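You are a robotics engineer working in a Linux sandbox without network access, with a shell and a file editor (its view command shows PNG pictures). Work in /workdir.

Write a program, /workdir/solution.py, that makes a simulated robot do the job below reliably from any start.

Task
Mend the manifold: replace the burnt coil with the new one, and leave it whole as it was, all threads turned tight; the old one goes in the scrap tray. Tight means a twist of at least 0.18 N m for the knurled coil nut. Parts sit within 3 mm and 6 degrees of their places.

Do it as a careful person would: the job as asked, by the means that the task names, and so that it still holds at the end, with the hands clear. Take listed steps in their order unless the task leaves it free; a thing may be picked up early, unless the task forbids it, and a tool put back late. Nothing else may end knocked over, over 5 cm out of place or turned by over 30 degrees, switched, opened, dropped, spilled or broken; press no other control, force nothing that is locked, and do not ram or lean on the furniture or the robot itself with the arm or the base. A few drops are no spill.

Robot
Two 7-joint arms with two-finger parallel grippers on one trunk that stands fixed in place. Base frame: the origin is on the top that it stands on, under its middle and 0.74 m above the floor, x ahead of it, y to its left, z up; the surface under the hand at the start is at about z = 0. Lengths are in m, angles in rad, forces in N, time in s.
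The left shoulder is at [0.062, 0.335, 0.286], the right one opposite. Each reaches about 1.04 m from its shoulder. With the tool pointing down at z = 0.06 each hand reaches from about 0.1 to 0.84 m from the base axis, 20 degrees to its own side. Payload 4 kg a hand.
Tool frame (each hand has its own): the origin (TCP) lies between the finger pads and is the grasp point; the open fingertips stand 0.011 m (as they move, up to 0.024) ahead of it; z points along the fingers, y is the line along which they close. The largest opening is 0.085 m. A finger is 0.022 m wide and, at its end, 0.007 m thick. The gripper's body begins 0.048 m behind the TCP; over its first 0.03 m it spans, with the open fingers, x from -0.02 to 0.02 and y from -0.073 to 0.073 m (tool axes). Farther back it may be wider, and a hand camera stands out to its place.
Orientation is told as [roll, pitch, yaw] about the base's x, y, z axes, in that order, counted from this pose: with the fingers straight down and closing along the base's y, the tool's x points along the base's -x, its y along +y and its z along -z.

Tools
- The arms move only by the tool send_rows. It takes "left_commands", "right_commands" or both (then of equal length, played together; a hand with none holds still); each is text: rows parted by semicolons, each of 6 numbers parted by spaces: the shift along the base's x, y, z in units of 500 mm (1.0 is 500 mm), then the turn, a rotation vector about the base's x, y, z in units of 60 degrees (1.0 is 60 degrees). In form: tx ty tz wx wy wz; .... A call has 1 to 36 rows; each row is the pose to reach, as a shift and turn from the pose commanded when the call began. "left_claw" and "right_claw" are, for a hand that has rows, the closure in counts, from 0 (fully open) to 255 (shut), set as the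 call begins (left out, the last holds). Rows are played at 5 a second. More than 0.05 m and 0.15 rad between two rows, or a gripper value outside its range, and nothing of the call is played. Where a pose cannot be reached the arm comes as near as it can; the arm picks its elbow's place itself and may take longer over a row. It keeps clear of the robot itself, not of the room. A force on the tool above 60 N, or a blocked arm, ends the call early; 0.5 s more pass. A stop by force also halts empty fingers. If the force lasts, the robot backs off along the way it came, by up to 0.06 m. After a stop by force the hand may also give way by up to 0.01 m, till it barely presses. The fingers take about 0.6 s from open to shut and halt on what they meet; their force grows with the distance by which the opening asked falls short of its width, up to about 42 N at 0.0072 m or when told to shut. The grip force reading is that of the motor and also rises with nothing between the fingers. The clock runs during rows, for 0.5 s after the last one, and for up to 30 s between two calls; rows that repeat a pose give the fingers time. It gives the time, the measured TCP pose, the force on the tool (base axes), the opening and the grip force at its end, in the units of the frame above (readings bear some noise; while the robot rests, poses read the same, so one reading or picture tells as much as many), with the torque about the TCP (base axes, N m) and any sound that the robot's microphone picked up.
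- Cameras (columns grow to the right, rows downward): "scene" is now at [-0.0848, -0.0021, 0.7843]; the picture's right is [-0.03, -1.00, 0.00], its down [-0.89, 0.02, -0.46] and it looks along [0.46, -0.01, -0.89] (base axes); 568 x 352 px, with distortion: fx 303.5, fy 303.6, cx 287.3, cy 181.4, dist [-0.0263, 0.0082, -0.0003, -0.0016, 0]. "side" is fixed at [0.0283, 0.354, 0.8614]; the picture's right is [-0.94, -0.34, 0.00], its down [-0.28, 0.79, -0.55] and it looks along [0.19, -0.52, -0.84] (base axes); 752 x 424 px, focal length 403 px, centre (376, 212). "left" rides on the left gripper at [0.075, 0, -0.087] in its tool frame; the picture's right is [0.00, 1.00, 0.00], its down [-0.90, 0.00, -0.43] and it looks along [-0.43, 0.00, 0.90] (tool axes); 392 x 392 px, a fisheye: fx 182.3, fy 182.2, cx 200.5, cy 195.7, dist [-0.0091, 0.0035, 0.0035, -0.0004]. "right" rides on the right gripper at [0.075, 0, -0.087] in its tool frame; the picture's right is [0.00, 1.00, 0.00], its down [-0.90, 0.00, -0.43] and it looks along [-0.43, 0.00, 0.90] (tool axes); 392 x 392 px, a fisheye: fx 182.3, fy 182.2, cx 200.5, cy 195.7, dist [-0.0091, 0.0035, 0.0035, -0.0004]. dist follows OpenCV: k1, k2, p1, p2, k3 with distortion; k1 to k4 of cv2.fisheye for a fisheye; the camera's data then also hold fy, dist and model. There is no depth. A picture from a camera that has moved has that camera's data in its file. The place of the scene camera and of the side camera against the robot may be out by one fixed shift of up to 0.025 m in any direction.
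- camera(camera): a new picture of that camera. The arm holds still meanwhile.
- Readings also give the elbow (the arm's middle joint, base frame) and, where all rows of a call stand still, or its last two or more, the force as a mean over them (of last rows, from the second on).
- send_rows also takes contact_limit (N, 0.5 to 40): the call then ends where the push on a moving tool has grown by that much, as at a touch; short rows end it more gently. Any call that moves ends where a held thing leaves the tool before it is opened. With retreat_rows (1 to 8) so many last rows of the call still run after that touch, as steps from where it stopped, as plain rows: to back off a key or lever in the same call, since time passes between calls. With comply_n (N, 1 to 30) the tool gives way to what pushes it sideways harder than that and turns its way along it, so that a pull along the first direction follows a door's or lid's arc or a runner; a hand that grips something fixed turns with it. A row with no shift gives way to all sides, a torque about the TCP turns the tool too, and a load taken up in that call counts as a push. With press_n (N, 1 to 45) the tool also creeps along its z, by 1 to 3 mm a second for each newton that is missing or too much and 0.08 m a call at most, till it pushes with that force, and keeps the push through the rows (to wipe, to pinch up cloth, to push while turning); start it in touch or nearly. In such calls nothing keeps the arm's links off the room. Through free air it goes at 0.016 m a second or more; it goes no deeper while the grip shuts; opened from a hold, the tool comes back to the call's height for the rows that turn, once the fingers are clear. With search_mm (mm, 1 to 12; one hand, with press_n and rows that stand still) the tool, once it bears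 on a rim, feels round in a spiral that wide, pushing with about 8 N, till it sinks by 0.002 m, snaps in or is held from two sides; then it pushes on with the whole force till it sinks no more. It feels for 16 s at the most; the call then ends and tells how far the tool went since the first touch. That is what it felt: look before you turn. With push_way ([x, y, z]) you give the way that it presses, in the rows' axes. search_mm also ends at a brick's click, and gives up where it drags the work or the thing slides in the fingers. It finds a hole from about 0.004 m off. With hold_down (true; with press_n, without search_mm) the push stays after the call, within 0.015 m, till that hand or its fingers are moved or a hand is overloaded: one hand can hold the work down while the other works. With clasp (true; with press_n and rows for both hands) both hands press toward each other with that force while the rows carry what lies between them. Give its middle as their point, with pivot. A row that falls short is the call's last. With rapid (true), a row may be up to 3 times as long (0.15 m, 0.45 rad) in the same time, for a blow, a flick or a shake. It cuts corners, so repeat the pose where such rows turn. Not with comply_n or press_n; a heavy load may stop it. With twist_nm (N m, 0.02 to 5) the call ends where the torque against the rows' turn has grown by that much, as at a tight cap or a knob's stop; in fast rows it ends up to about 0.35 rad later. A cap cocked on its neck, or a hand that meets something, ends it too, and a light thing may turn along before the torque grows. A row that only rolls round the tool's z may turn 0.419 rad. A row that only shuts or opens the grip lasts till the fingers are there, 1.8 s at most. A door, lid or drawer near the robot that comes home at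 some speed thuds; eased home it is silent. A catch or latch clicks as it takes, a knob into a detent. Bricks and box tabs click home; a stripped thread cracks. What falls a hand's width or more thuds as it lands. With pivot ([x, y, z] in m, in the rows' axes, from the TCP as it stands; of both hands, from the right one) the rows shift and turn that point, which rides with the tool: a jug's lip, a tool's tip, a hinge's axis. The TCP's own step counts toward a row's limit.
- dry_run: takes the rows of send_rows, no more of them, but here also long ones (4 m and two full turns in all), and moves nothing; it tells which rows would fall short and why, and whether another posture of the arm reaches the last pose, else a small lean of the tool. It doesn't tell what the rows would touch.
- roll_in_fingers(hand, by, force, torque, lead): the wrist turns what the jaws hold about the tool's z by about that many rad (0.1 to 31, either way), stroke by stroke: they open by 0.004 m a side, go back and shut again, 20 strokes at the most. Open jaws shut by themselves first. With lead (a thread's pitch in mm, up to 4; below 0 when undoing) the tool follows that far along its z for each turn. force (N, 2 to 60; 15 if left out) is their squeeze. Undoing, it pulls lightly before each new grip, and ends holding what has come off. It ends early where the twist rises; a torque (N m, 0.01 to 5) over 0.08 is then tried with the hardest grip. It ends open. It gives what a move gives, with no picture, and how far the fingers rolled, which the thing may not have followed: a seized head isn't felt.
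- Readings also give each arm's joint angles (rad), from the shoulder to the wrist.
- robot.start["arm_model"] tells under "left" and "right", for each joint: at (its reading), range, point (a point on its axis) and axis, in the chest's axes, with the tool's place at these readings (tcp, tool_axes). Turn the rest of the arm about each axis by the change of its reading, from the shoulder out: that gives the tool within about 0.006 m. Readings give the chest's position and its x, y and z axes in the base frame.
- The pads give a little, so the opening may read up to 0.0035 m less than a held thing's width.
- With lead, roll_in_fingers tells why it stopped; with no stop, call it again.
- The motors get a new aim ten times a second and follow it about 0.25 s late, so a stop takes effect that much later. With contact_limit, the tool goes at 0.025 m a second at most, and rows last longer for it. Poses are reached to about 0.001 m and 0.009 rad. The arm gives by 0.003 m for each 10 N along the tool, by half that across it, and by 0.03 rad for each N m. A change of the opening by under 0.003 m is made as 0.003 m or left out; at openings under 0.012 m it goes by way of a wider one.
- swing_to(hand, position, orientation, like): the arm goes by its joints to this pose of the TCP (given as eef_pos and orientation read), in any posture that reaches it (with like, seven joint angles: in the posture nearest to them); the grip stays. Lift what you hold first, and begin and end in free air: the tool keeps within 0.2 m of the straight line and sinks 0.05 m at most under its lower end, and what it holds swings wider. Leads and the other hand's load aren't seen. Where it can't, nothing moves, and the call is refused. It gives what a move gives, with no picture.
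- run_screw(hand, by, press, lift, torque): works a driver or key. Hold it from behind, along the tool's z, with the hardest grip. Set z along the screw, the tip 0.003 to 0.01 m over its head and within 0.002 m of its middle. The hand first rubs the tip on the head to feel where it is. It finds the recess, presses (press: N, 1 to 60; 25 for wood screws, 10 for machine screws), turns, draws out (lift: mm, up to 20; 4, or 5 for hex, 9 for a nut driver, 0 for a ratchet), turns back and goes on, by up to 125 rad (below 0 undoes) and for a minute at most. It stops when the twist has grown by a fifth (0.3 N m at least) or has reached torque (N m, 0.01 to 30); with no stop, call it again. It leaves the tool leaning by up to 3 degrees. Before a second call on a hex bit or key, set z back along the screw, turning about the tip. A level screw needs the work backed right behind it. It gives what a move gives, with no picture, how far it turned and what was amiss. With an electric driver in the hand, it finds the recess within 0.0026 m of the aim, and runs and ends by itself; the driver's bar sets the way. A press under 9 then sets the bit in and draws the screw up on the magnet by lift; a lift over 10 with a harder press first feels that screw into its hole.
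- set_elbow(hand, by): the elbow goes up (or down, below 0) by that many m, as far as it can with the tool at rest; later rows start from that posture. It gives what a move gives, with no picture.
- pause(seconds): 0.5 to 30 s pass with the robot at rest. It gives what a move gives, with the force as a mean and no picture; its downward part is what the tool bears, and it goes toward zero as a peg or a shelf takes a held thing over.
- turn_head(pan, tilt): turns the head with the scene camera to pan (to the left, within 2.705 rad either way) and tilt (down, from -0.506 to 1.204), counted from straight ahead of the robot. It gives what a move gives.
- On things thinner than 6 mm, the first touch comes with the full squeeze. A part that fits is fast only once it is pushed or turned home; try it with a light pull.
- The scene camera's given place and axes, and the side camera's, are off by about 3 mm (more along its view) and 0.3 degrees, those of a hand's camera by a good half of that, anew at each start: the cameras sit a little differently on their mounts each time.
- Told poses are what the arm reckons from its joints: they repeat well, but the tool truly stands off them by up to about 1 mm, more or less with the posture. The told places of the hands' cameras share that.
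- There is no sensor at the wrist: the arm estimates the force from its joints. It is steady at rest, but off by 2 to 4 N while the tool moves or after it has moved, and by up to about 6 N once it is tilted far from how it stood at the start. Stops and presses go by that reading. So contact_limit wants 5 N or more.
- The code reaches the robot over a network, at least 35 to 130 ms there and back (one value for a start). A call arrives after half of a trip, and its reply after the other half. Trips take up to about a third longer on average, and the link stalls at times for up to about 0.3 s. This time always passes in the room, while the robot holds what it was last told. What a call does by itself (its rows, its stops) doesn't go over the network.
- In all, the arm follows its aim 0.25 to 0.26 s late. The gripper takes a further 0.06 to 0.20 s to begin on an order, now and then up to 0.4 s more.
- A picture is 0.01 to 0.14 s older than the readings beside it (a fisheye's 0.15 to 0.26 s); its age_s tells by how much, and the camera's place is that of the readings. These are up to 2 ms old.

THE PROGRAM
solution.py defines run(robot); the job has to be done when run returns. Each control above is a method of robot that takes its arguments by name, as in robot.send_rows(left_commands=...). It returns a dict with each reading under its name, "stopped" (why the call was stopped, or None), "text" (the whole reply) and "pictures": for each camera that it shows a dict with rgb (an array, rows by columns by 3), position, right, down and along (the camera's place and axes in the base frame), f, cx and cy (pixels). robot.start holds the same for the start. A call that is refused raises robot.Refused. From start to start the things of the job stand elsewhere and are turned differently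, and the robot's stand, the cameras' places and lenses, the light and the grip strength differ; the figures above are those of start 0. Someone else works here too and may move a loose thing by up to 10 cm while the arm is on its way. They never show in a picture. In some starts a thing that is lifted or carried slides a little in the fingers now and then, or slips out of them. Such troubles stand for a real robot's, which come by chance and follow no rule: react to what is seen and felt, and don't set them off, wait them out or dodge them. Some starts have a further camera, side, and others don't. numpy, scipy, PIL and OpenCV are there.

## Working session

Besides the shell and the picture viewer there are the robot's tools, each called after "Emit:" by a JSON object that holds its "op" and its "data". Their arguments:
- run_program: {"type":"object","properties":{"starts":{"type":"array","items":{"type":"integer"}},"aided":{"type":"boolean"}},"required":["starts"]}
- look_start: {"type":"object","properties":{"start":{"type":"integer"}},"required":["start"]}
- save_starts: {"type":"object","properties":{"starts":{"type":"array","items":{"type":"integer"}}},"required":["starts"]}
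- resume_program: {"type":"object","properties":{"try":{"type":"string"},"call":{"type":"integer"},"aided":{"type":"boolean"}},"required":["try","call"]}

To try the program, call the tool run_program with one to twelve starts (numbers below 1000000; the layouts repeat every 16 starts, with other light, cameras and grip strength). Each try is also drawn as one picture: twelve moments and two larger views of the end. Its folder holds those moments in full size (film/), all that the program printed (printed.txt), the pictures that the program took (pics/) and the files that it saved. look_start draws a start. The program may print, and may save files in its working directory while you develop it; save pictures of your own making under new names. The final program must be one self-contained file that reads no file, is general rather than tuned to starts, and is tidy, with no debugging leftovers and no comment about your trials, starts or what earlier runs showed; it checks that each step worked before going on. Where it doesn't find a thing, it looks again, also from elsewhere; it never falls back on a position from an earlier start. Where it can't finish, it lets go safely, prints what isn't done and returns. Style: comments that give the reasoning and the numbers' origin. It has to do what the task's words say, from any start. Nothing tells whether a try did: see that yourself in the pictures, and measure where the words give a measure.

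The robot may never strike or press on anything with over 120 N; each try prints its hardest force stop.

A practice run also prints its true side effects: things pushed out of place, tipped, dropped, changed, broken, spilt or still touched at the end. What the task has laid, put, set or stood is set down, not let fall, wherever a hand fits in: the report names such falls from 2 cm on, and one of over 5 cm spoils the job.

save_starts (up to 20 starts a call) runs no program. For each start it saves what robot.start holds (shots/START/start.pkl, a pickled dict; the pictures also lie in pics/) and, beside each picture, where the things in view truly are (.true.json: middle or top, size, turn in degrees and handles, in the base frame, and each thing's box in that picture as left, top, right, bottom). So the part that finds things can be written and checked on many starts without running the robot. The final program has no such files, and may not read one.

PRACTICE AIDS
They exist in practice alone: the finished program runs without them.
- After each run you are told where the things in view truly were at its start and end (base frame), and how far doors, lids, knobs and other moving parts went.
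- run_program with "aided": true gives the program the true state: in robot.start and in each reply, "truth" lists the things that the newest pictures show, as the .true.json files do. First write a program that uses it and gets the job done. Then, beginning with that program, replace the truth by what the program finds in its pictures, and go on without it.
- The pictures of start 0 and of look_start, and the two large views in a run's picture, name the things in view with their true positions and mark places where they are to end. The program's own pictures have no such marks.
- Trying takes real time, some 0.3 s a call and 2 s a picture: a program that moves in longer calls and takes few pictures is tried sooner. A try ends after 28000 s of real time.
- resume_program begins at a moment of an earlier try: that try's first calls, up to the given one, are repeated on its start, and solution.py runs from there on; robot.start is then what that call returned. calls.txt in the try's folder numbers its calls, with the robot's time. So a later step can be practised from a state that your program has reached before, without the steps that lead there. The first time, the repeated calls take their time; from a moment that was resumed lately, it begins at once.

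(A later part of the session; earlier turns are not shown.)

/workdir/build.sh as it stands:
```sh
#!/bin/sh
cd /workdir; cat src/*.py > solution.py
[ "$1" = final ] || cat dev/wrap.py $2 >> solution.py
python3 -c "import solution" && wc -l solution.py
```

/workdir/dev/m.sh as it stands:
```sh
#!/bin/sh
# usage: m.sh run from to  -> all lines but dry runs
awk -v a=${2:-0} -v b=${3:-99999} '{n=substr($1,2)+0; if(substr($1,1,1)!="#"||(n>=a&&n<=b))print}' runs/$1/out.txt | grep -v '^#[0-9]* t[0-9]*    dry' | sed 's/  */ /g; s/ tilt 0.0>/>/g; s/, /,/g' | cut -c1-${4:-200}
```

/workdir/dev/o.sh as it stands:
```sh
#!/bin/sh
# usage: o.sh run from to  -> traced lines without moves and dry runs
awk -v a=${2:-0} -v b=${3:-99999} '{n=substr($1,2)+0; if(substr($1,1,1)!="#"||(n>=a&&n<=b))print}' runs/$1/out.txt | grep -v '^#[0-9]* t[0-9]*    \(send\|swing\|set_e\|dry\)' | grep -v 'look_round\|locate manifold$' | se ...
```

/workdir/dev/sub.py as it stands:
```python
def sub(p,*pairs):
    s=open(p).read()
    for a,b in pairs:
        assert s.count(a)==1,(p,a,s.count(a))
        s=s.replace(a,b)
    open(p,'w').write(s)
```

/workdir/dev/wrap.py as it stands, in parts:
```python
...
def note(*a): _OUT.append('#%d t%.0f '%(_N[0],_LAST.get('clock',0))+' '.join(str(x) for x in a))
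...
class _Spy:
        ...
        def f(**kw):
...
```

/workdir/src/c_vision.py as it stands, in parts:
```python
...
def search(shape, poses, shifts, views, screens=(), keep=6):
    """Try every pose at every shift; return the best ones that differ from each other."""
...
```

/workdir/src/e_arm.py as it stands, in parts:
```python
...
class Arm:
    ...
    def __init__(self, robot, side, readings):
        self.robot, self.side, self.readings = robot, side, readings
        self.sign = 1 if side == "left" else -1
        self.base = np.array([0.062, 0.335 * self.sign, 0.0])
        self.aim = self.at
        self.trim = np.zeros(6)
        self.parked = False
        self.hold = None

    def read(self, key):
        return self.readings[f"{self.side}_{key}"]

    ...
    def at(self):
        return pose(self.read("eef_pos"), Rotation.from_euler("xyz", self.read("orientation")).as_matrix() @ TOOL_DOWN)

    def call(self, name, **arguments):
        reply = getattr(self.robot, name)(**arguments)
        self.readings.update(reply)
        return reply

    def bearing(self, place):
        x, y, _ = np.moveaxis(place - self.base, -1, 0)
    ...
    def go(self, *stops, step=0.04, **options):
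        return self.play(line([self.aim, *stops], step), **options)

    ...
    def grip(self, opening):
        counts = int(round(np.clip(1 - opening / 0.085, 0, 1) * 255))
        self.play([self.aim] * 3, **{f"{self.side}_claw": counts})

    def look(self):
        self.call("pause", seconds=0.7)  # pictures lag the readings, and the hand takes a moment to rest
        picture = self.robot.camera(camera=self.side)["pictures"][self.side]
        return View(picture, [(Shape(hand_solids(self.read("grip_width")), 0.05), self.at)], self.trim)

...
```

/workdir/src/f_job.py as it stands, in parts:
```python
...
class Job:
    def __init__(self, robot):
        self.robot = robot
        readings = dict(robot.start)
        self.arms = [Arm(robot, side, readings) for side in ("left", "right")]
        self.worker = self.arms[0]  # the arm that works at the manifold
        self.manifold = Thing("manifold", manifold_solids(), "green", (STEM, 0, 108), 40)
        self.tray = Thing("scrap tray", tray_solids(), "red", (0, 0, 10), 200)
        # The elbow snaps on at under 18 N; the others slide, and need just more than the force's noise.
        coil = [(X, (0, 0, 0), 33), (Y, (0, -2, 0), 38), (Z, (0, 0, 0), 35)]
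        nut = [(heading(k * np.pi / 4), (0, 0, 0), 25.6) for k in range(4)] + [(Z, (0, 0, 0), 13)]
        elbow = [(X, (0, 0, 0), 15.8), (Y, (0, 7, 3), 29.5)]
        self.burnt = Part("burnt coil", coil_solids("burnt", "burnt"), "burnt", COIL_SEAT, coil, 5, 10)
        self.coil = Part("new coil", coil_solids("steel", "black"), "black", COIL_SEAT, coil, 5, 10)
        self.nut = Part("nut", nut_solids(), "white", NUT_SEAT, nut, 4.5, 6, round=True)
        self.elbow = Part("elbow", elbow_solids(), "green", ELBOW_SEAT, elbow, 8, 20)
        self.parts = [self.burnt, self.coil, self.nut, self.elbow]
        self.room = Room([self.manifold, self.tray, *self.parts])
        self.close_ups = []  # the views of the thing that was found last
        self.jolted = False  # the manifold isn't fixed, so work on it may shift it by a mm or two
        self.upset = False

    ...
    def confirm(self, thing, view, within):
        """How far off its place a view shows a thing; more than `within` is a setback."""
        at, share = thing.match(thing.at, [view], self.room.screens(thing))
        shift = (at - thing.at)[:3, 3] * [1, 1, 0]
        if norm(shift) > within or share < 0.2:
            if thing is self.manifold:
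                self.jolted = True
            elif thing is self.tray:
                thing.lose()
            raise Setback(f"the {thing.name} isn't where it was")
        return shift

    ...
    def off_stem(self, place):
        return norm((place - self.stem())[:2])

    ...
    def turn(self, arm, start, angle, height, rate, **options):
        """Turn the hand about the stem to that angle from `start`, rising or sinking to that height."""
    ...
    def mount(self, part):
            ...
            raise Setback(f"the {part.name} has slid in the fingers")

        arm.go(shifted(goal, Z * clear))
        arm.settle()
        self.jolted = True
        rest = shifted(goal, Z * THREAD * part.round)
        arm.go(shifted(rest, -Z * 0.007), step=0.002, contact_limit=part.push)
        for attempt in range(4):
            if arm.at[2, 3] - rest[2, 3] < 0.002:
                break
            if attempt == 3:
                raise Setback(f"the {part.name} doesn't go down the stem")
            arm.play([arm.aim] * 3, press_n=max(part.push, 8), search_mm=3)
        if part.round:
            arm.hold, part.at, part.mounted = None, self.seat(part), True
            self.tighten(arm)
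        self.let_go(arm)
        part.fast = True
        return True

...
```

```bash
cd /workdir && grep -h -A1 "heard: pop" runs/02[12]*/out.txt | sed 's/  */ /g; s/, /,/g' | cut -c1-170; for r in 022_start10 022_start4 022_start7 022_start8; do grep -A2 "contact_limit': 20" runs/$r/out.txt | tail -n 2| sed 's/  */ /g; s/, /,/g' | cut -c1-330; done; echo; grep -h "contact_limit': 6}.*\(0.10\|0.11\)[0-9]*\] \[" runs/022*/out.txt | sed 's/  */ /g; s/, /,/g' | cut -c1-130; grep -h "search_mm" runs/022*/out.txt | sed 's/  */ /g; s/, /,/g' | cut -c1-130;  grep -h "contact_limit': 10}" runs/022*/out.txt | grep "r 3[0-9]\|l 3[0-9]" | sed 's/  */ /g; s/, /,/g' | cut -c1-130
```

```text
#37 t106 send_ l 4 {'contact_limit': 30.0} [0.2121,-0.0128,0.1372] [-0.0,0.0,2.85] F [-1.3,-2.1,-0.7] Tz -0.22 w 0.0161 q3 -0.1 heard: pop
#37 t106 put left <[288. 90. 9.9] yaw -106.7 tilt 0.0>
--
#37 t105 send_ l 4 {'contact_limit': 30.0} [0.223,-0.2726,0.138] [0.0,0.0,-2.79] F [0.2,1.2,-0.1] Tz -0.11 w 0.016 q3 0.0 heard: pop
#37 t105 put left <[ 332. -166. 9.9] yaw -69.9 tilt 0.0>
--
#39 t124 send_ r 4 {'contact_limit': 30.0} [0.1592,0.0816,0.1368] [0.0,-0.0,-2.85] F [1.3,1.6,-2.5] Tz 0.02 w 0.0161 q3 0.1 heard: pop
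#39 t124 put right <[296. 126. 9.9] yaw -73.5 tilt 0.0>
--
#38 t128 send_ r 3 {'right_claw': 255} [0.2319,-0.0464,0.1204] [0.0,-0.0,-2.76] F [-2.1,1.5,-1.6] Tz 0.02 w 0.0158 q3 0.0 heard: pop
#39 t129 send_ r 4 {'contact_limit': 30.0} [0.232,-0.0466,0.137] [0.0,0.0,-2.76] F [0.5,-1.1,-1.1] Tz 0.0 w 0.0158 q3 0.0 
--
#37 t108 send_ l 4 {'contact_limit': 30.0} [0.2117,-0.0117,0.1371] [0.0,0.0,2.86] F [0.8,-1.0,-1.7] Tz -0.16 w 0.0161 q3 -0.1 heard: pop
#37 t108 put left <[292. 90. 9.9] yaw -106.2 tilt 0.0>
--
#39 t130 send_ r 4 {'contact_limit': 30.0} [0.2761,0.1218,0.1373] [0.0,-0.0,-0.27] F [-0.7,-1.3,-1.9] Tz 0.02 w 0.0159 q3 -0.5 heard: pop
#39 t130 put right <[152. 114. 9.9] yaw -105.6 tilt 0.0>
--
#39 t130 send_ r 4 {'contact_limit': 30.0} [0.2768,0.1084,0.137] [0.0,0.0,-0.39] F [-1.5,0.8,0.7] Tz -0.24 w 0.016 q3 -0.5 heard: pop
#39 t130 put right <[360. 242. 9.9] yaw -112.6 tilt 0.0>
--
#37 t114 send_ l 4 {'contact_limit': 30.0} [0.2016,-0.2958,0.1371] [-0.0,-0.0,-2.48] F [0.3,-1.4,-1.0] Tz -0.02 w 0.016 q3 0.1 heard: pop
#37 t114 put left <[ 300. -194. 9.9] yaw -52.0 tilt 0.0>
--
#37 t109 send_ l 4 {'contact_limit': 30.0} [0.1941,0.0017,0.1364] [0.0,0.0,0.63] F [0.6,-0.3,-1.3] Tz 0.02 w 0.016 q3 -0.6 heard: pop
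#37 t109 put left <[264. 110. 9.9] yaw -54.0 tilt 0.0>
#294 t848 send_ l 3 {'press_n': 20,'search_mm': 3} [0.212,-0.0104,0.1195] [-0.0,0.01,2.84] F [1.7,-0.4,4.3] Tz 0.12 w 0.0161 q3 0.1 the left tool went since the first touch: [-0.0002,0.0015,-0.0098] | heard: snap | stopped in row 3 (left hand): it sank and bears again,or is held from two sides; the comm
#295 t850 send_ l 3 {'left_claw': 159} [0.212,-0.0104,0.1195] [-0.0,0.01,2.84] F [1.1,0.0,3.6] Tz 0.12 w 0.032 q3 0.1 
#313 t971 send_ r 3 {'press_n': 20,'search_mm': 3} [0.2766,0.1214,0.1195] [0.0,0.0,-0.27] F [-0.9,1.4,1.5] Tz 0.05 w 0.0159 q3 -1.2 the right tool went since the first touch: [-0.0002,-0.0007,-0.009] | heard: snap | stopped in row 3 (right hand): it sank and bears again,or is held from two sides; the com
#314 t973 send_ r 3 {'right_claw': 159} [0.2765,0.1214,0.1194] [0.0,0.0,-0.27] F [-0.8,1.4,1.0] Tz 0.05 w 0.0321 q3 -1.2 
#328 t982 send_ l 3 {'press_n': 20,'search_mm': 3} [0.2026,-0.2952,0.1204] [0.01,-0.0,-2.5] F [0.3,-2.2,1.5] Tz 0.26 w 0.016 q3 0.3 the left tool went since the first touch: [0.0008,0.0009,-0.0095] | heard: snap | stopped in row 3 (left hand): it sank and bears again,or is held from two sides; the comm
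#329 t984 send_ l 3 {'left_claw': 159} [0.2025,-0.2952,0.1204] [0.01,-0.0,-2.5] F [0.0,-0.6,0.6] Tz 0.13 w 0.032 q3 0.3 
#300 t899 send_ l 3 {'press_n': 20,'search_mm': 3} [0.1929,0.0022,0.1193] [-0.0,0.0,-2.51] F [0.5,-1.2,2.3] Tz -0.16 w 0.016 q3 0.7 the left tool went since the first touch: [-0.0005,0.0006,-0.0091] | heard: snap | stopped in row 3 (left hand): it sank and bears again,or is held from two sides; the comm
#301 t900 send_ l 3 {'left_claw': 159} [0.1929,0.0022,0.1192] [-0.0,0.0,-2.51] F [0.8,-0.8,1.6] Tz -0.16 w 0.032 q3 0.7 

#225 t704 send_ r 15 {'contact_limit': 6} [0.2317,-0.0457,0.1109] [-0.0,0.0,0.4] F [-0.1,-0.8,-0.3] Tz 0.09 w 0.0251 q3 -0.3 stopp
#201 t605 send_ l 15 {'contact_limit': 6} [0.2125,-0.0115,0.1106] [-0.0,-0.0,-1.87] F [-0.3,-1.6,2.4] Tz 0.05 w 0.0252 q3 0.5 stop
#248 t782 send_ r 15 {'contact_limit': 6} [0.2772,0.1216,0.1114] [0.0,0.0,0.51] F [1.7,-1.6,2.2] Tz 0.06 w 0.0261 q3 -0.9 stopped 
#229 t718 send_ r 15 {'contact_limit': 6} [0.2763,0.1093,0.1107] [0.0,-0.0,0.39] F [0.5,0.8,1.3] Tz 0.15 w 0.0252 q3 -0.7 stopped 
#223 t689 send_ l 15 {'contact_limit': 6} [0.1933,0.002,0.1102] [0.0,-0.0,-1.73] F [1.1,-0.8,1.9] Tz -0.12 w 0.0256 q3 1.2 stopped
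#294 t848 send_ l 3 {'press_n': 20,'search_mm': 3} [0.212,-0.0104,0.1195] [-0.0,0.01,2.84] F [1.7,-0.4,4.3] Tz 0.12 w 0.0161 q3 0.
#313 t971 send_ r 3 {'press_n': 20,'search_mm': 3} [0.2766,0.1214,0.1195] [0.0,0.0,-0.27] F [-0.9,1.4,1.5] Tz 0.05 w 0.0159 q3 -1.
#232 t739 send_ l 3 {'press_n': 8,'search_mm': 3} [0.2038,-0.2953,0.1104] [-0.01,-0.0,-2.5] F [2.7,-0.9,2.0] Tz 0.03 w 0.0254 q3 0
#328 t982 send_ l 3 {'press_n': 20,'search_mm': 3} [0.2026,-0.2952,0.1204] [0.01,-0.0,-2.5] F [0.3,-2.2,1.5] Tz 0.26 w 0.016 q3 0.
#300 t899 send_ l 3 {'press_n': 20,'search_mm': 3} [0.1929,0.0022,0.1193] [-0.0,0.0,-2.51] F [0.5,-1.2,2.3] Tz -0.16 w 0.016 q3 0.
#195 t631 send_ r 36 {'contact_limit': 10} [0.2324,-0.0465,0.0789] [-0.0,0.0,0.4] F [-1.0,0.4,1.9] Tz 0.14 w 0.0327 q3 -0.1 stoppe
#172 t540 send_ l 36 {'contact_limit': 10} [0.2116,-0.0108,0.0784] [-0.0,0.0,2.84] F [-0.9,0.0,2.8] Tz 0.23 w 0.0328 q3 0.2 stoppe
#218 t712 send_ r 36 {'contact_limit': 10} [0.276,0.1225,0.0785] [0.0,0.0,2.86] F [-0.5,0.4,2.1] Tz 0.03 w 0.0333 q3 0.1 stopped i
#199 t646 send_ r 36 {'contact_limit': 10} [0.2765,0.1091,0.0784] [0.0,-0.0,2.74] F [-0.8,-1.5,10.2] Tz -0.02 w 0.0331 q3 0.3 
#202 t660 send_ l 36 {'contact_limit': 10} [0.2017,-0.2961,0.0797] [0.0,0.0,-2.5] F [-1.0,-2.5,0.3] Tz 0.22 w 0.0328 q3 0.2 stoppe
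#166 t489 send_ l 36 {'contact_limit': 10} [0.1935,0.0016,0.0782] [0.0,0.0,-2.52] F [-1.3,0.3,2.1] Tz 0.03 w 0.0328 q3 0.3 stopped
```

```bash
cd /workdir && python3 - <<'EOF'
exec(open('dev/sub.py').read())
sub('src/e_arm.py',
('''        self.hold = None

''','''        self.hold = None
        self.snapped = False  # whether the last push fit that it heard went in ("snap"), not out ("pop")

'''),
('''        self.readings.update(reply)
''','''        self.readings.update(reply)
        if sound := re.search(r"heard:.*\\b(snap|pop)\\b", reply["text"]):
            self.snapped = sound[1] == "snap"
'''))
sub('src/f_job.py',
('''        # The elbow snaps on at under 18 N; the others slide, and need just more than the force's noise.
''','''        # The elbow snaps on at 15 to 18 N; the others slide, and need just more than the force's noise.
'''),
('''elbow, 8, 20)''','''elbow, 8, 23)'''),
('''        self.jolted = True
        rest =''','''        self.jolted, arm.snapped = True, False
        rest ='''),
('''            if arm.at[2, 3] - rest[2, 3] < 0.002:
''','''            if arm.snapped if part is self.elbow else arm.at[2, 3] - rest[2, 3] < 0.002:
'''),
('''        part.fast = True
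''','''        part.fast = arm.snapped or part is not self.elbow
'''))
open('dev/probe.py','w').write('''
def _probe(self,arm,f=Job.unscrew):
    if not hasattr(self,'_probed'):
        self._probed=1; start=arm.aim
        def nut(): return [(t['centre'],t['yaw']) for t in _LAST.get('truth') or [] if 'nut' in t['name'] and self.off_stem(np.array(t['centre']))<0.01]
        arm.look(); y0=nut()
        for k in (1,2):
            arm.grip(0); self.turn(arm,start,-0.15*k,start[2,3],0.05); a=arm.read('torque')[2]; arm.grip(0.036); b=arm.read('torque')[2]; arm.look()
            note('PROBE',y0,nut(),'twist %.2f'%(a-b))
        arm.go(start)
    return f(self,arm)
Job.unscrew=_probe
''')
EOF
./build.sh dev dev/probe.py
```

```text
1513 solution.py
```

Emit:
{"op": "run_program", "data": {"starts": [1,2,6,9,11,12,13,14,15,31], "aided": true}}

```text
start 1: the program ran to its end; ended at 1174 s after 768 calls; force stops 0; side effects: none; picture: runs/023_start1/film.png
truly, at the start (base frame, m): manifold base middle [0.164, 0.083, 0.052], turned -109.0 degrees; new coil middle [0.232, 0.331, 0.026], turned -58.0 degrees; blue coil middle [0.149, 0.044, 0.06], turned -109.0 degrees; knurled coil nut middle [0.178, 0.123, 0.084], turned -109.0 degrees; drain elbow middle [0.185, 0.12, 0.103], turned -109.0 degrees; knurled coil nut middle [0.15, 0.044, 0.084], turned -109.0 degrees; drain elbow middle [0.157, 0.041, 0.103], turned -109.0 degrees; burnt coil middle [0.176, 0.123, 0.06], turned -109.0 degrees; scrap top [0.198, -0.159, 0.004], turned -101.0 degrees; manifold leaflet middle [0.466, -0.061, 0.133], turned -93.0 degrees; display bezel middle [0.319, 0.555, 0.013], turned -90.0 degrees; panel dial middle [0.279, 0.52, 0.017], turned -90.0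 degrees; fascia middle [0.391, 0.65, 0.02], turned -90.0 degrees; scrap tray middle [0.198, -0.159, 0.015], turned -101.0 degrees; panel dial rack middle [0.271, 0.555, 0.009], turned -90.0 degrees; panel dial middle [0.279, 0.59, 0.017], turned -90.0 degrees
truly, at the end (base frame, m): manifold base middle [0.164, 0.084, 0.052], turned -109.0 degrees; new coil middle [0.177, 0.124, 0.06], turned -109.0 degrees; blue coil middle [0.149, 0.045, 0.06], turned -109.0 degrees; knurled coil nut middle [0.178, 0.123, 0.083], turned 0.0 degrees; drain elbow middle [0.185, 0.121, 0.103], turned -109.0 degrees; knurled coil nut middle [0.151, 0.044, 0.084], turned -109.0 degrees; drain elbow middle [0.157, 0.042, 0.103], turned -109.0 degrees; burnt coil middle [0.239, -0.08, 0.017], turned 118.0 degrees; scrap top [0.196, -0.17, 0.004], turned -107.0 degrees; manifold leaflet middle [0.466, -0.061, 0.133], turned -93.0 degrees; scrap tray middle [0.196, -0.17, 0.015], turned -107.0 degrees
#126 Setback: out of reach
#150 Setback: the held thing left the tool
#150 The burnt coil has slipped out of the fingers.
#165 Setback: no hand can get at the burnt coil
#173 Setback: no hand can get at the burnt coil
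#181 Setback: no hand can get at the burnt coil
#189 Setback: no hand can get at the burnt coil
#197 Setback: no hand can get at the burnt coil
#205 Setback: no hand can get at the burnt coil
#213 Setback: no hand can get at the burnt coil
#221 Setback: no hand can get at the burnt coil

start 2: the program ran to its end; ended at 756 s after 435 calls; force stops 0; side effects: none; picture: runs/023_start2/film.png
truly, at the start (base frame, m): manifold base middle [0.236, -0.311, 0.052], turned -70.0 degrees; new coil middle [0.145, -0.11, 0.026], turned -29.0 degrees; blue coil middle [0.248, -0.351, 0.06], turned -70.0 degrees; knurled coil nut middle [0.222, -0.271, 0.084], turned -70.0 degrees; drain elbow middle [0.228, -0.269, 0.103], turned -70.0 degrees; knurled coil nut middle [0.25, -0.35, 0.084], turned -70.0 degrees; drain elbow middle [0.257, -0.348, 0.103], turned -70.0 degrees; burnt coil middle [0.22, -0.272, 0.06], turned -70.0 degrees; scrap top [0.107, -0.577, 0.004], turned -69.0 degrees; manifold leaflet middle [0.486, -0.419, 0.133], turned -90.0 degrees; scrap tray middle [0.107, -0.577, 0.015], turned -69.0 degrees; panel dial middle [0.279, 0.12, 0.017], turned -90.0 degrees; display bezel middle [0.319, 0.155, 0.013], turned -90.0 degrees
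truly, at the end (base frame, m): manifold base middle [0.235, -0.311, 0.052], turned -70.0 degrees; new coil middle [0.22, -0.272, 0.06], turned -71.0 degrees; blue coil middle [0.248, -0.351, 0.06], turned -70.0 degrees; knurled coil nut middle [0.221, -0.271, 0.083], turned -27.0 degrees; drain elbow middle [0.228, -0.269, 0.103], turned -70.0 degrees; knurled coil nut middle [0.25, -0.35, 0.084], turned -70.0 degrees; drain elbow middle [0.256, -0.348, 0.103], turned -70.0 degrees; burnt coil middle [0.101, -0.58, 0.022], turned -70.0 degrees; scrap top [0.107, -0.577, 0.004], turned -69.0 degrees; scrap tray middle [0.107, -0.577, 0.015], turned -69.0 degrees; green hose plug middle [0.201, 0.765, 0.008], turned 179.0 degrees
#301 The nut is home after 6.7 turns and bears 0.21, then 0.36 N m.
#354 The manifold is mended.

start 6: the program ran to its end; ended at 599 s after 352 calls; force stops 0; side effects: none; picture: runs/023_start6/film.png
truly, at the start (base frame, m): manifold base middle [0.265, -0.027, 0.052], turned -84.0 degrees; new coil middle [0.238, 0.147, 0.018], turned -97.0 degrees; blue coil middle [0.267, -0.069, 0.06], turned -84.0 degrees; knurled coil nut middle [0.26, 0.015, 0.084], turned -84.0 degrees; drain elbow middle [0.267, 0.016, 0.103], turned -84.0 degrees; knurled coil nut middle [0.269, -0.069, 0.084], turned -84.0 degrees; drain elbow middle [0.276, -0.068, 0.103], turned -84.0 degrees; burnt coil middle [0.258, 0.015, 0.06], turned -84.0 degrees; scrap top [0.209, -0.249, 0.004], turned -93.0 degrees; manifold leaflet middle [0.493, -0.006, 0.133], turned -94.0 degrees; scrap tray middle [0.209, -0.249, 0.015], turned -93.0 degrees; panel dial middle [0.279, 0.42, 0.017], turned -90.0 degrees; spare coil board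 middle [0.096, 0.169, 0.004], turned -61.0 degrees
truly, at the end (base frame, m): manifold base middle [0.264, -0.027, 0.052], turned -84.0 degrees; new coil middle [0.258, 0.014, 0.06], turned -85.0 degrees; blue coil middle [0.267, -0.069, 0.06], turned -84.0 degrees; knurled coil nut middle [0.26, 0.015, 0.083], turned -140.0 degrees; drain elbow middle [0.267, 0.016, 0.103], turned -85.0 degrees; knurled coil nut middle [0.269, -0.068, 0.084], turned -84.0 degrees; drain elbow middle [0.276, -0.068, 0.103], turned -84.0 degrees; burnt coil middle [0.209, -0.25, 0.022], turned -84.0 degrees; scrap top [0.209, -0.249, 0.004], turned -93.0 degrees; scrap tray middle [0.209, -0.249, 0.015], turned -93.0 degrees
#234 The nut is home after 6.2 turns and bears 0.52, then 0.20 N m.
#281 The manifold is mended.

start 9: the program ran to its end; ended at 778 s after 771 calls; force stops 0; side effects: none; picture: runs/023_start9/film.png
truly, at the start (base frame, m): manifold base middle [0.218, -0.352, 0.052], turned -80.0 degrees; new coil middle [0.064, -0.239, 0.022], turned 106.0 degrees; blue coil middle [0.224, -0.394, 0.06], turned -80.0 degrees; knurled coil nut middle [0.211, -0.311, 0.084], turned -80.0 degrees; drain elbow middle [0.218, -0.31, 0.103], turned -80.0 degrees; knurled coil nut middle [0.226, -0.394, 0.084], turned -80.0 degrees; drain elbow middle [0.233, -0.392, 0.103], turned -80.0 degrees; burnt coil middle [0.209, -0.311, 0.06], turned -80.0 degrees; scrap top [0.097, -0.565, 0.004], turned -125.0 degrees; manifold leaflet middle [0.443, -0.481, 0.133], turned -92.0 degrees; display bezel middle [0.269, 0.105, 0.013], turned -90.0 degrees; scrap tray middle [0.097, -0.565, 0.015], turned -125.0 degrees; panel dial middle [0.229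, 0.07, 0.017], turned -90.0 degrees; fascia middle [0.341, 0.2, 0.02], turned -90.0 degrees
truly, at the end (base frame, m): manifold base middle [0.218, -0.352, 0.052], turned -80.0 degrees; new coil middle [0.064, -0.239, 0.022], turned 106.0 degrees; blue coil middle [0.224, -0.394, 0.06], turned -80.0 degrees; knurled coil nut middle [0.341, -0.187, 0.007], turned 178.0 degrees; drain elbow middle [0.263, -0.174, 0.01], turned -80.0 degrees; knurled coil nut middle [0.226, -0.394, 0.084], turned -80.0 degrees; drain elbow middle [0.233, -0.393, 0.103], turned -80.0 degrees; burnt coil middle [0.097, -0.564, 0.022], turned -80.0 degrees; scrap top [0.097, -0.565, 0.004], turned -125.0 degrees; spare coil board middle [0.104, -0.164, 0.004], turned -89.0 degrees
#186 The new coil isn't at [0.23 0.07].
#198 The new coil isn't at [0.26 0.06].
#204 The new coil isn't at [0.17 0.06].
#214 The new coil isn't at [ 0.09 -0.57].
#230 Setback: no hand can get at the new coil
#237 Setback: no hand can get at the new coil
#243 Setback: no hand can get at the new coil
#249 Setback: no hand can get at the new coil
#255 Setback: no hand can get at the new coil
#261 Setback: no hand can get at the new coil
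#267 Setback: no hand can get at the new coil

start 11: the program ran to its end; ended at 987 s after 644 calls; force stops 0; side effects: none; picture: runs/023_start11/film.png
truly, at the start (base frame, m): manifold base middle [0.187, 0.021, 0.052], turned -116.0 degrees; new coil middle [0.151, 0.242, 0.026], turned 99.0 degrees; blue coil middle [0.167, -0.016, 0.06], turned -116.0 degrees; knurled coil nut middle [0.205, 0.059, 0.084], turned -116.0 degrees; drain elbow middle [0.212, 0.056, 0.103], turned -116.0 degrees; knurled coil nut middle [0.169, -0.017, 0.084], turned -116.0 degrees; drain elbow middle [0.175, -0.02, 0.103], turned -116.0 degrees; burnt coil middle [0.204, 0.06, 0.06], turned -116.0 degrees; scrap top [0.134, -0.179, 0.004], turned -79.0 degrees; manifold leaflet middle [0.454, 0.113, 0.133], turned -106.0 degrees; spare coil board middle [0.21, 0.284, 0.004], turned -86.0 degrees; scrap tray middle [0.134, -0.179, 0.015], turned -79.0 degrees
truly, at the end (base frame, m): manifold base middle [0.187, 0.021, 0.052], turned -116.0 degrees; new coil middle [0.204, 0.06, 0.06], turned -116.0 degrees; blue coil middle [0.167, -0.016, 0.06], turned -116.0 degrees; knurled coil nut middle [0.205, 0.059, 0.083], turned 8.0 degrees; drain elbow middle [0.212, 0.056, 0.103], turned -116.0 degrees; knurled coil nut middle [0.169, -0.017, 0.084], turned -116.0 degrees; drain elbow middle [0.175, -0.02, 0.103], turned -116.0 degrees; burnt coil middle [0.21, -0.169, 0.017], turned -91.0 degrees; scrap top [0.131, -0.179, 0.004], turned -78.0 degrees; scrap tray middle [0.131, -0.179, 0.015], turned -78.0 degrees; manifold leaflet middle [0.454, 0.113, 0.133], turned -106.0 degrees
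#141 Setback: the held thing left the tool
#141 The burnt coil has slipped out of the fingers.
#155 Setback: no hand can get at the burnt coil
#164 Setback: no hand can get at the burnt coil
#172 Setback: no hand can get at the burnt coil
#180 Setback: no hand can get at the burnt coil
#188 Setback: no hand can get at the burnt coil
#196 Setback: no hand can get at the burnt coil
#204 Setback: no hand can get at the burnt coil
#213 Setback: no hand can get at the burnt coil
#221 Setback: no hand can get at the burnt coil

start 12: the program ran to its end; ended at 737 s after 407 calls; force stops 0; side effects: none; picture: runs/023_start12/film.png
truly, at the start (base frame, m): manifold base middle [0.244, -0.34, 0.052], turned -86.0 degrees; new coil middle [0.143, -0.079, 0.026], turned 140.0 degrees; blue coil middle [0.245, -0.382, 0.06], turned -86.0 degrees; knurled coil nut middle [0.241, -0.298, 0.084], turned -86.0 degrees; drain elbow middle [0.248, -0.298, 0.103], turned -86.0 degrees; knurled coil nut middle [0.247, -0.382, 0.084], turned -86.0 degrees; drain elbow middle [0.254, -0.382, 0.103], turned -86.0 degrees; burnt coil middle [0.239, -0.298, 0.06], turned -86.0 degrees; scrap top [0.142, -0.551, 0.004], turned -88.0 degrees; manifold leaflet middle [0.441, -0.484, 0.133], turned -90.0 degrees; display bezel middle [0.319, 0.155, 0.013], turned -90.0 degrees; panel dial middle [0.279, 0.12, 0.017], turned -90.0 degrees; fascia middle [0.391, 0.25, 0.02], turned -90.0 degrees
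truly, at the end (base frame, m): manifold base middle [0.244, -0.34, 0.052], turned -86.0 degrees; new coil middle [0.239, -0.299, 0.06], turned -86.0 degrees; blue coil middle [0.245, -0.382, 0.06], turned -86.0 degrees; knurled coil nut middle [0.241, -0.298, 0.083], turned 138.0 degrees; drain elbow middle [0.248, -0.298, 0.103], turned -87.0 degrees; knurled coil nut middle [0.247, -0.382, 0.084], turned -86.0 degrees; drain elbow middle [0.254, -0.381, 0.103], turned -86.0 degrees; burnt coil middle [0.139, -0.553, 0.022], turned -86.0 degrees; scrap top [0.142, -0.551, 0.004], turned -88.0 degrees; scrap tray middle [0.142, -0.551, 0.015], turned -88.0 degrees; manifold leaflet middle [0.441, -0.484, 0.133], turned -90.0 degrees
#275 The nut is home after 6.3 turns and bears 0.20, then 0.30 N m.
#326 The manifold is mended.

start 13: the program ran to its end; ended at 931 s after 587 calls; force stops 0; side effects: none; picture: runs/023_start13/film.png
truly, at the start (base frame, m): manifold base middle [0.263, 0.101, 0.052], turned -78.0 degrees; new coil middle [0.145, 0.289, 0.026], turned 80.0 degrees; blue coil middle [0.269, 0.06, 0.06], turned -78.0 degrees; knurled coil nut middle [0.254, 0.142, 0.084], turned -78.0 degrees; drain elbow middle [0.261, 0.144, 0.103], turned -78.0 degrees; knurled coil nut middle [0.271, 0.06, 0.084], turned -78.0 degrees; drain elbow middle [0.278, 0.061, 0.103], turned -78.0 degrees; burnt coil middle [0.252, 0.142, 0.06], turned -78.0 degrees; scrap top [0.121, -0.146, 0.004], turned -55.0 degrees; manifold leaflet middle [0.47, 0.033, 0.133], turned -94.0 degrees; spare coil board middle [0.201, 0.288, 0.004], turned -98.0 degrees; panel dial middle [0.279, 0.52, 0.017], turned -90.0 degrees; display bezel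 middle [0.319, 0.555, 0.013], turned -90.0 degrees; trim ring middle [0.231, 0.52, 0.018], turned -90.0 degrees; scrap tray middle [0.121, -0.146, 0.015], turned -55.0 degrees; panel dial rack middle [0.271, 0.555, 0.009], turned -90.0 degrees
truly, at the end (base frame, m): manifold base middle [0.263, 0.101, 0.052], turned -78.0 degrees; new coil middle [0.252, 0.141, 0.06], turned -78.0 degrees; blue coil middle [0.269, 0.06, 0.06], turned -78.0 degrees; knurled coil nut middle [0.254, 0.142, 0.083], turned 58.0 degrees; drain elbow middle [0.261, 0.144, 0.103], turned -78.0 degrees; knurled coil nut middle [0.271, 0.06, 0.084], turned -78.0 degrees; drain elbow middle [0.278, 0.061, 0.103], turned -78.0 degrees; burnt coil middle [0.122, -0.15, 0.022], turned 11.0 degrees; scrap top [0.121, -0.146, 0.004], turned -55.0 degrees; scrap tray middle [0.121, -0.146, 0.015], turned -55.0 degrees
#234 Setback: the nut has slid in the fingers
#259 Setback: the nut has slid in the fingers
#330 The nut is home after 6.1 turns and bears 0.33, then 0.38 N m.
#350 Setback: the elbow isn't where it was
#360 The elbow isn't at [0.15 0.07].
#406 The manifold is mended.

start 14: the program ran to its end; ended at 1167 s after 775 calls; force stops 0; side effects: none; picture: runs/023_start14/film.png
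truly, at the start (base frame, m): manifold base middle [0.225, -0.345, 0.052], turned -97.0 degrees; new coil middle [0.092, -0.117, 0.026], turned -103.0 degrees; blue coil middle [0.218, -0.387, 0.06], turned -97.0 degrees; knurled coil nut middle [0.231, -0.304, 0.084], turned -97.0 degrees; drain elbow middle [0.238, -0.304, 0.103], turned -97.0 degrees; knurled coil nut middle [0.22, -0.387, 0.084], turned -97.0 degrees; drain elbow middle [0.227, -0.388, 0.103], turned -97.0 degrees; burnt coil middle [0.229, -0.303, 0.06], turned -97.0 degrees; scrap top [0.135, -0.554, 0.004], turned -66.0 degrees; manifold leaflet middle [0.455, -0.333, 0.133], turned -106.0 degrees; panel dial middle [0.279, 0.12, 0.017], turned -90.0 degrees; display bezel middle [0.319, 0.155, 0.013], turned -90.0 degrees
truly, at the end (base frame, m): manifold base middle [0.225, -0.345, 0.052], turned -97.0 degrees; new coil middle [0.228, -0.303, 0.06], turned -98.0 degrees; blue coil middle [0.218, -0.387, 0.06], turned -97.0 degrees; knurled coil nut middle [0.23, -0.304, 0.083], turned 105.0 degrees; drain elbow middle [0.237, -0.304, 0.103], turned -97.0 degrees; knurled coil nut middle [0.22, -0.387, 0.084], turned -97.0 degrees; drain elbow middle [0.227, -0.388, 0.103], turned -97.0 degrees; burnt coil middle [0.133, -0.555, 0.022], turned -97.0 degrees; scrap top [0.135, -0.554, 0.004], turned -66.0 degrees; scrap tray middle [0.135, -0.554, 0.015], turned -66.0 degrees; green hose plug middle [0.201, 0.765, 0.008], turned 179.0 degrees
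#215 Setback: the nut has slid in the fingers
#240 Setback: the nut has slid in the fingers
#265 Setback: the nut has slid in the fingers
#290 Setback: the nut has slid in the fingers
#315 Setback: the nut has slid in the fingers
#340 Setback: the nut has slid in the fingers
#365 Setback: the nut has slid in the fingers
#390 Setback: the nut has slid in the fingers
#415 Setback: the nut has slid in the fingers
#488 The nut is home after 6.3 turns and bears 0.42, then 0.40 N m.
#587 The manifold is mended.

start 15: the program ran to its end; ended at 639 s after 365 calls; force stops 0; side effects: none; picture: runs/023_start15/film.png
truly, at the start (base frame, m): manifold base middle [0.157, -0.023, 0.052], turned -124.0 degrees; new coil middle [0.17, 0.129, 0.026], turned -70.0 degrees; blue coil middle [0.132, -0.056, 0.06], turned -124.0 degrees; knurled coil nut middle [0.181, 0.012, 0.084], turned -124.0 degrees; drain elbow middle [0.187, 0.008, 0.103], turned -124.0 degrees; knurled coil nut middle [0.134, -0.058, 0.084], turned -124.0 degrees; drain elbow middle [0.139, -0.061, 0.103], turned -124.0 degrees; burnt coil middle [0.179, 0.013, 0.06], turned -124.0 degrees; scrap top [0.22, -0.282, 0.004], turned -110.0 degrees; manifold leaflet middle [0.426, 0.051, 0.133], turned -77.0 degrees; scrap tray middle [0.22, -0.282, 0.015], turned -110.0 degrees
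truly, at the end (base frame, m): manifold base middle [0.157, -0.023, 0.052], turned -124.0 degrees; new coil middle [0.178, 0.013, 0.06], turned -125.0 degrees; blue coil middle [0.132, -0.056, 0.06], turned -124.0 degrees; knurled coil nut middle [0.181, 0.012, 0.083], turned 147.0 degrees; drain elbow middle [0.187, 0.008, 0.103], turned -124.0 degrees; knurled coil nut middle [0.133, -0.057, 0.084], turned -124.0 degrees; drain elbow middle [0.139, -0.061, 0.103], turned -124.0 degrees; burnt coil middle [0.217, -0.281, 0.022], turned -124.0 degrees; scrap top [0.22, -0.282, 0.004], turned -110.0 degrees; scrap tray middle [0.22, -0.282, 0.015], turned -110.0 degrees
#248 The nut is home after 6.4 turns and bears 0.30, then 0.28 N m.
#294 The manifold is mended.

start 31: the program ran to its end; ended at 722 s after 422 calls; force stops 0; side effects: none; picture: runs/023_start31/film.png
truly, at the start (base frame, m): manifold base middle [0.157, -0.023, 0.052], turned -124.0 degrees; new coil middle [0.17, 0.129, 0.026], turned -70.0 degrees; blue coil middle [0.132, -0.056, 0.06], turned -124.0 degrees; knurled coil nut middle [0.181, 0.012, 0.084], turned -124.0 degrees; drain elbow middle [0.187, 0.008, 0.103], turned -124.0 degrees; knurled coil nut middle [0.134, -0.058, 0.084], turned -124.0 degrees; drain elbow middle [0.139, -0.061, 0.103], turned -124.0 degrees; burnt coil middle [0.179, 0.013, 0.06], turned -124.0 degrees; scrap top [0.22, -0.282, 0.004], turned -110.0 degrees; manifold leaflet middle [0.426, 0.051, 0.133], turned -77.0 degrees; scrap tray middle [0.22, -0.282, 0.015], turned -110.0 degrees
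truly, at the end (base frame, m): manifold base middle [0.157, -0.022, 0.052], turned -124.0 degrees; new coil middle [0.179, 0.014, 0.06], turned -125.0 degrees; blue coil middle [0.132, -0.056, 0.06], turned -124.0 degrees; knurled coil nut middle [0.181, 0.012, 0.083], turned -166.0 degrees; drain elbow middle [0.187, 0.008, 0.103], turned -125.0 degrees; knurled coil nut middle [0.134, -0.057, 0.084], turned -124.0 degrees; drain elbow middle [0.139, -0.061, 0.103], turned -124.0 degrees; burnt coil middle [0.218, -0.282, 0.022], turned -124.0 degrees; scrap top [0.22, -0.282, 0.004], turned -110.0 degrees; scrap tray middle [0.22, -0.282, 0.015], turned -110.0 degrees
#234 The nut is home after 6.1 turns and bears 0.41, then 0.41 N m.
#262 Setback: the elbow has slid in the fingers
#287 Setback: the elbow has slid in the fingers
#331 The manifold is mended.
```

```bash
cd /workdir; for d in runs/023_*; do echo $d $(stat -c %y $d/printed.txt 2>/dev/null | cut -c12-19) $(tail -n1 $d/out.txt 2>/dev/null); done; grep -h PROBE runs/023_*/out.txt | cut -c1-150; dev/o.sh 023_start1 112 166;  dev/m.sh 023_start1 121 127; dev/m.sh 023_start1 146 151
```

```text
runs/023_start1 10:28:05 #581 t1174 END dry runs 187 pictures 115 cpu 166 MB 340
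runs/023_start11 10:27:57 #484 t987 END dry runs 160 pictures 90 cpu 96 MB 311
runs/023_start12 10:35:14 #326 t737 END dry runs 81 pictures 50 cpu 67 MB 295
runs/023_start13 10:41:26 #406 t931 END dry runs 181 pictures 69 cpu 103 MB 359
runs/023_start14 10:46:16 #587 t1167 END dry runs 188 pictures 105 cpu 88 MB 296
runs/023_start15 10:32:20 #294 t639 END dry runs 71 pictures 46 cpu 54 MB 291
runs/023_start2 10:35:48 #354 t756 END dry runs 81 pictures 50 cpu 55 MB 298
runs/023_start31 10:34:54 #331 t722 END dry runs 91 pictures 56 cpu 66 MB 293
runs/023_start6 10:31:49 #281 t599 END dry runs 71 pictures 46 cpu 57 MB 277
runs/023_start9 10:40:13 #298 t778 END dry runs 473 pictures 63 cpu 161 MB 344
#63 t139 PROBE [([0.178, 0.123, 0.084], -109.0)] [([0.178, 0.123, 0.083], -118.0)] twist 0.15
#68 t145 PROBE [([0.178, 0.123, 0.084], -109.0)] [([0.178, 0.123, 0.083], -126.0)] twist 0.29
#63 t141 PROBE [([0.205, 0.059, 0.084], -116.0)] [([0.205, 0.059, 0.083], -124.0)] twist 0.15
#68 t147 PROBE [([0.205, 0.059, 0.084], -116.0)] [([0.205, 0.059, 0.083], -133.0)] twist 0.33
#61 t116 PROBE [([0.241, -0.298, 0.084], -86.0)] [([0.241, -0.298, 0.083], -94.0)] twist 0.19
#66 t122 PROBE [([0.241, -0.298, 0.084], -86.0)] [([0.241, -0.298, 0.083], -102.0)] twist 0.22
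#63 t139 PROBE [([0.254, 0.142, 0.084], -78.0)] [([0.254, 0.142, 0.083], -87.0)] twist 0.18
#68 t145 PROBE [([0.254, 0.142, 0.084], -78.0)] [([0.254, 0.142, 0.083], -94.0)] twist 0.19
#61 t122 PROBE [([0.231, -0.304, 0.084], -98.0)] [([0.231, -0.304, 0.083], -104.0)] twist 0.17
#66 t127 PROBE [([0.231, -0.304, 0.084], -98.0)] [([0.231, -0.304, 0.083], -110.0)] twist 0.22
#61 t125 PROBE [([0.181, 0.012, 0.084], -124.0)] [([0.181, 0.012, 0.083], -133.0)] twist 0.10
#66 t131 PROBE [([0.181, 0.012, 0.084], -124.0)] [([0.181, 0.012, 0.083], -141.0)] twist 0.30
#61 t116 PROBE [([0.222, -0.271, 0.084], -70.0)] [([0.222, -0.271, 0.083], -78.0)] twist 0.30
#66 t122 PROBE [([0.222, -0.271, 0.084], -70.0)] [([0.222, -0.271, 0.083], -85.0)] twist 0.21
#61 t134 PROBE [([0.181, 0.012, 0.084], -124.0)] [([0.181, 0.012, 0.083], -133.0)] twist 0.16
#66 t141 PROBE [([0.181, 0.012, 0.084], -124.0)] [([0.181, 0.012, 0.083], -141.0)] twist 0.29
#61 t127 PROBE [([0.26, 0.015, 0.084], -84.0)] [([0.26, 0.015, 0.083], -92.0)] twist 0.34
#66 t132 PROBE [([0.26, 0.015, 0.084], -84.0)] [([0.26, 0.015, 0.083], -100.0)] twist 0.23
#61 t122 PROBE [([0.211, -0.311, 0.084], -80.0)] [([0.211, -0.311, 0.083], -88.0)] twist 0.10
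#66 t127 PROBE [([0.211, -0.311, 0.084], -80.0)] [([0.211, -0.311, 0.083], -96.0)] twist 0.26
#114 t271 recognise -> manifold shots<17 <[163.8 83.4 0. ] yaw -109.3> s 4728 0.69 ERR [-0.2 -0.6 0. ] true yaw -109 tilt 0 cpu 0.8
#114 t271 recognise -> burnt coil shots<17 <[177.8 123.5 58.7] yaw -109.5> s 763 0.59 ERR [-0. 0.2 -1.3] true yaw -109 tilt 0 cpu 0.3
#114 t271 shift burnt coil right [9]
#114 t271 pick right burnt coil grip<[-0. 0. 18.9] yaw 90.0 tilt 180.0>33
#118 t278 confirm burnt coil [-1.1 1.1 0.5] s 369 0.49
#121 t286 put right <[ 201.7 -158.9 19.5] yaw -109.5>
#124 t290 confirm scrap tray [-5.1 0.3 1.5] s 2464 0.63
#126 t297 PRINT Setback: out of reach
#126 t297 recover
#127 t298 put right <[272. -34. 17.5] yaw -109.4>
#132 t307 locate burnt coil
#140 t320 recognise -> burnt coil shots<21 <[271.5 -32.3 17.5] yaw -109.5> s 989 0.54 ERR [-0.4 0.3 -0.5] true yaw -109 tilt 0 cpu 0.3
#140 t320 shift burnt coil right [9]
#140 t320 pick right burnt coil grip<[ 0. 0. 18.9] yaw -90.0 tilt 180.0>33
#144 t326 confirm burnt coil [-0. 0.3 1.1] s 691 0.68
#148 t332 in_hand -> <[-0.8 0.5 16.8] yaw -90.2 tilt 180.0> planned <[-0.5 0. 18.8] yaw -90.0 tilt 180.0> cpu 0.0
#149 t333 put right <[ 211.2 -161.9 19.5] yaw -109.5>
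#150 t335 PRINT Setback: the held thing left the tool
#150 t335 recover
#150 t335 PRINT The burnt coil has slipped out of the fingers.
#151 t336 locate burnt coil
#159 t348 sightings -> burnt coil <[240.8 -75.2 17. ] yaw -131.9 tilt 90.0>392 0.57 <[ 173.2 -111.7 15.8] yaw 162.0 tilt 90.0>135 0.20 <[ 53. -16.7 18.4] yaw -157.2 tilt 
#165 t365 recognise -> burnt coil shots<27 <[240.9 -77.5 16.5] yaw 17.0 tilt 90.0> s 1042 0.62 ERR [ 0.7 0.9 -0.5] true yaw 118 tilt 90 cpu 16.5
#165 t365 shift burnt coil right [9]
#165 t365 PRINT Setback: no hand can get at the burnt coil
#165 t365 recover
#121 t286 send_ r 14 {'contact_limit': 15.0} [0.1774,0.1228,0.1465] [-0.0,-0.0,2.8] F [1.0,-0.9,-2.1] Tz 0.12 w 0.0328 q3 0.2 
#121 t286 put right <[ 201.7 -158.9 19.5] yaw -109.5>
#122 t288 send_ r 12 [0.2015,-0.1596,0.0826] [0.0,-0.0,2.8] F [0.3,-0.3,-1.4] Tz 0.31 w 0.0328 q3 0.2 
#124 t290 confirm scrap tray [-5.1 0.3 1.5] s 2464 0.63
#125 t296 send_ r 1 {'contact_limit': 8} [0.1979,-0.1569,0.0486] [0.01,0.0,2.8] F [0.8,-1.8,-0.8] Tz -0.02 w 0.0328 q3 -1.5 
#126 t297 send_ r 11 {'contact_limit': 6} [0.1981,-0.1571,0.0462] [0.01,0.0,2.8] F [0.4,-1.7,-1.5] Tz 0.25 w 0.0328 q3 -1.5 
#126 t297 PRINT Setback: out of reach
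#126 t297 recover
#127 t298 send_ r 1 [0.1981,-0.1572,0.0585] [0.01,0.0,2.8] F [0.4,-1.3,-2.1] Tz 0.22 w 0.0328 q3 -1.5 
#127 t298 put right <[272. -34. 17.5] yaw -109.4>
#146 t331 send_ r 3 {'right_claw': 255} [0.271,-0.032,0.0365] [-0.0,-0.0,-0.34] F [1.2,-1.6,0.6] Tz 0.23 w 0.0328 q3 -1.0 
#148 t332 in_hand -> <[-0.8 0.5 16.8] yaw -90.2 tilt 180.0> planned <[-0.5 0. 18.8] yaw -90.0 tilt 180.0> cpu 0.0
#149 t333 send_ r 3 {'contact_limit': 15.0} [0.2712,-0.0316,0.0484] [-0.0,-0.0,-0.34] F [0.2,-1.1,-1.5] Tz 0.22 w 0.0328 q3 -1.0 
#149 t333 put right <[ 211.2 -161.9 19.5] yaw -109.5>
#150 t335 send_ r 7 [0.2321,-0.1226,0.0975] [0.0,-0.0,-0.34] F [1.5,-0.4,-0.2] Tz 0.35 w 0.0 q3 -1.2 stopped in row 4 (right hand): the held thing left the tool; the commanded pose is now the
#150 t335 PRINT Setback: the held thing left the tool
#150 t335 recover
#150 t335 PRINT The burnt coil has slipped out of the fingers.
#151 t336 send_ r 4 [0.2318,-0.1229,0.142] [0.0,-0.0,-0.34] F [0.8,-0.6,-0.8] Tz 0.08 w 0.0 q3 -1.4 
#151 t336 locate burnt coil
#151 t336 look_round right [ 0.233 -0.123 0. ] 2
```

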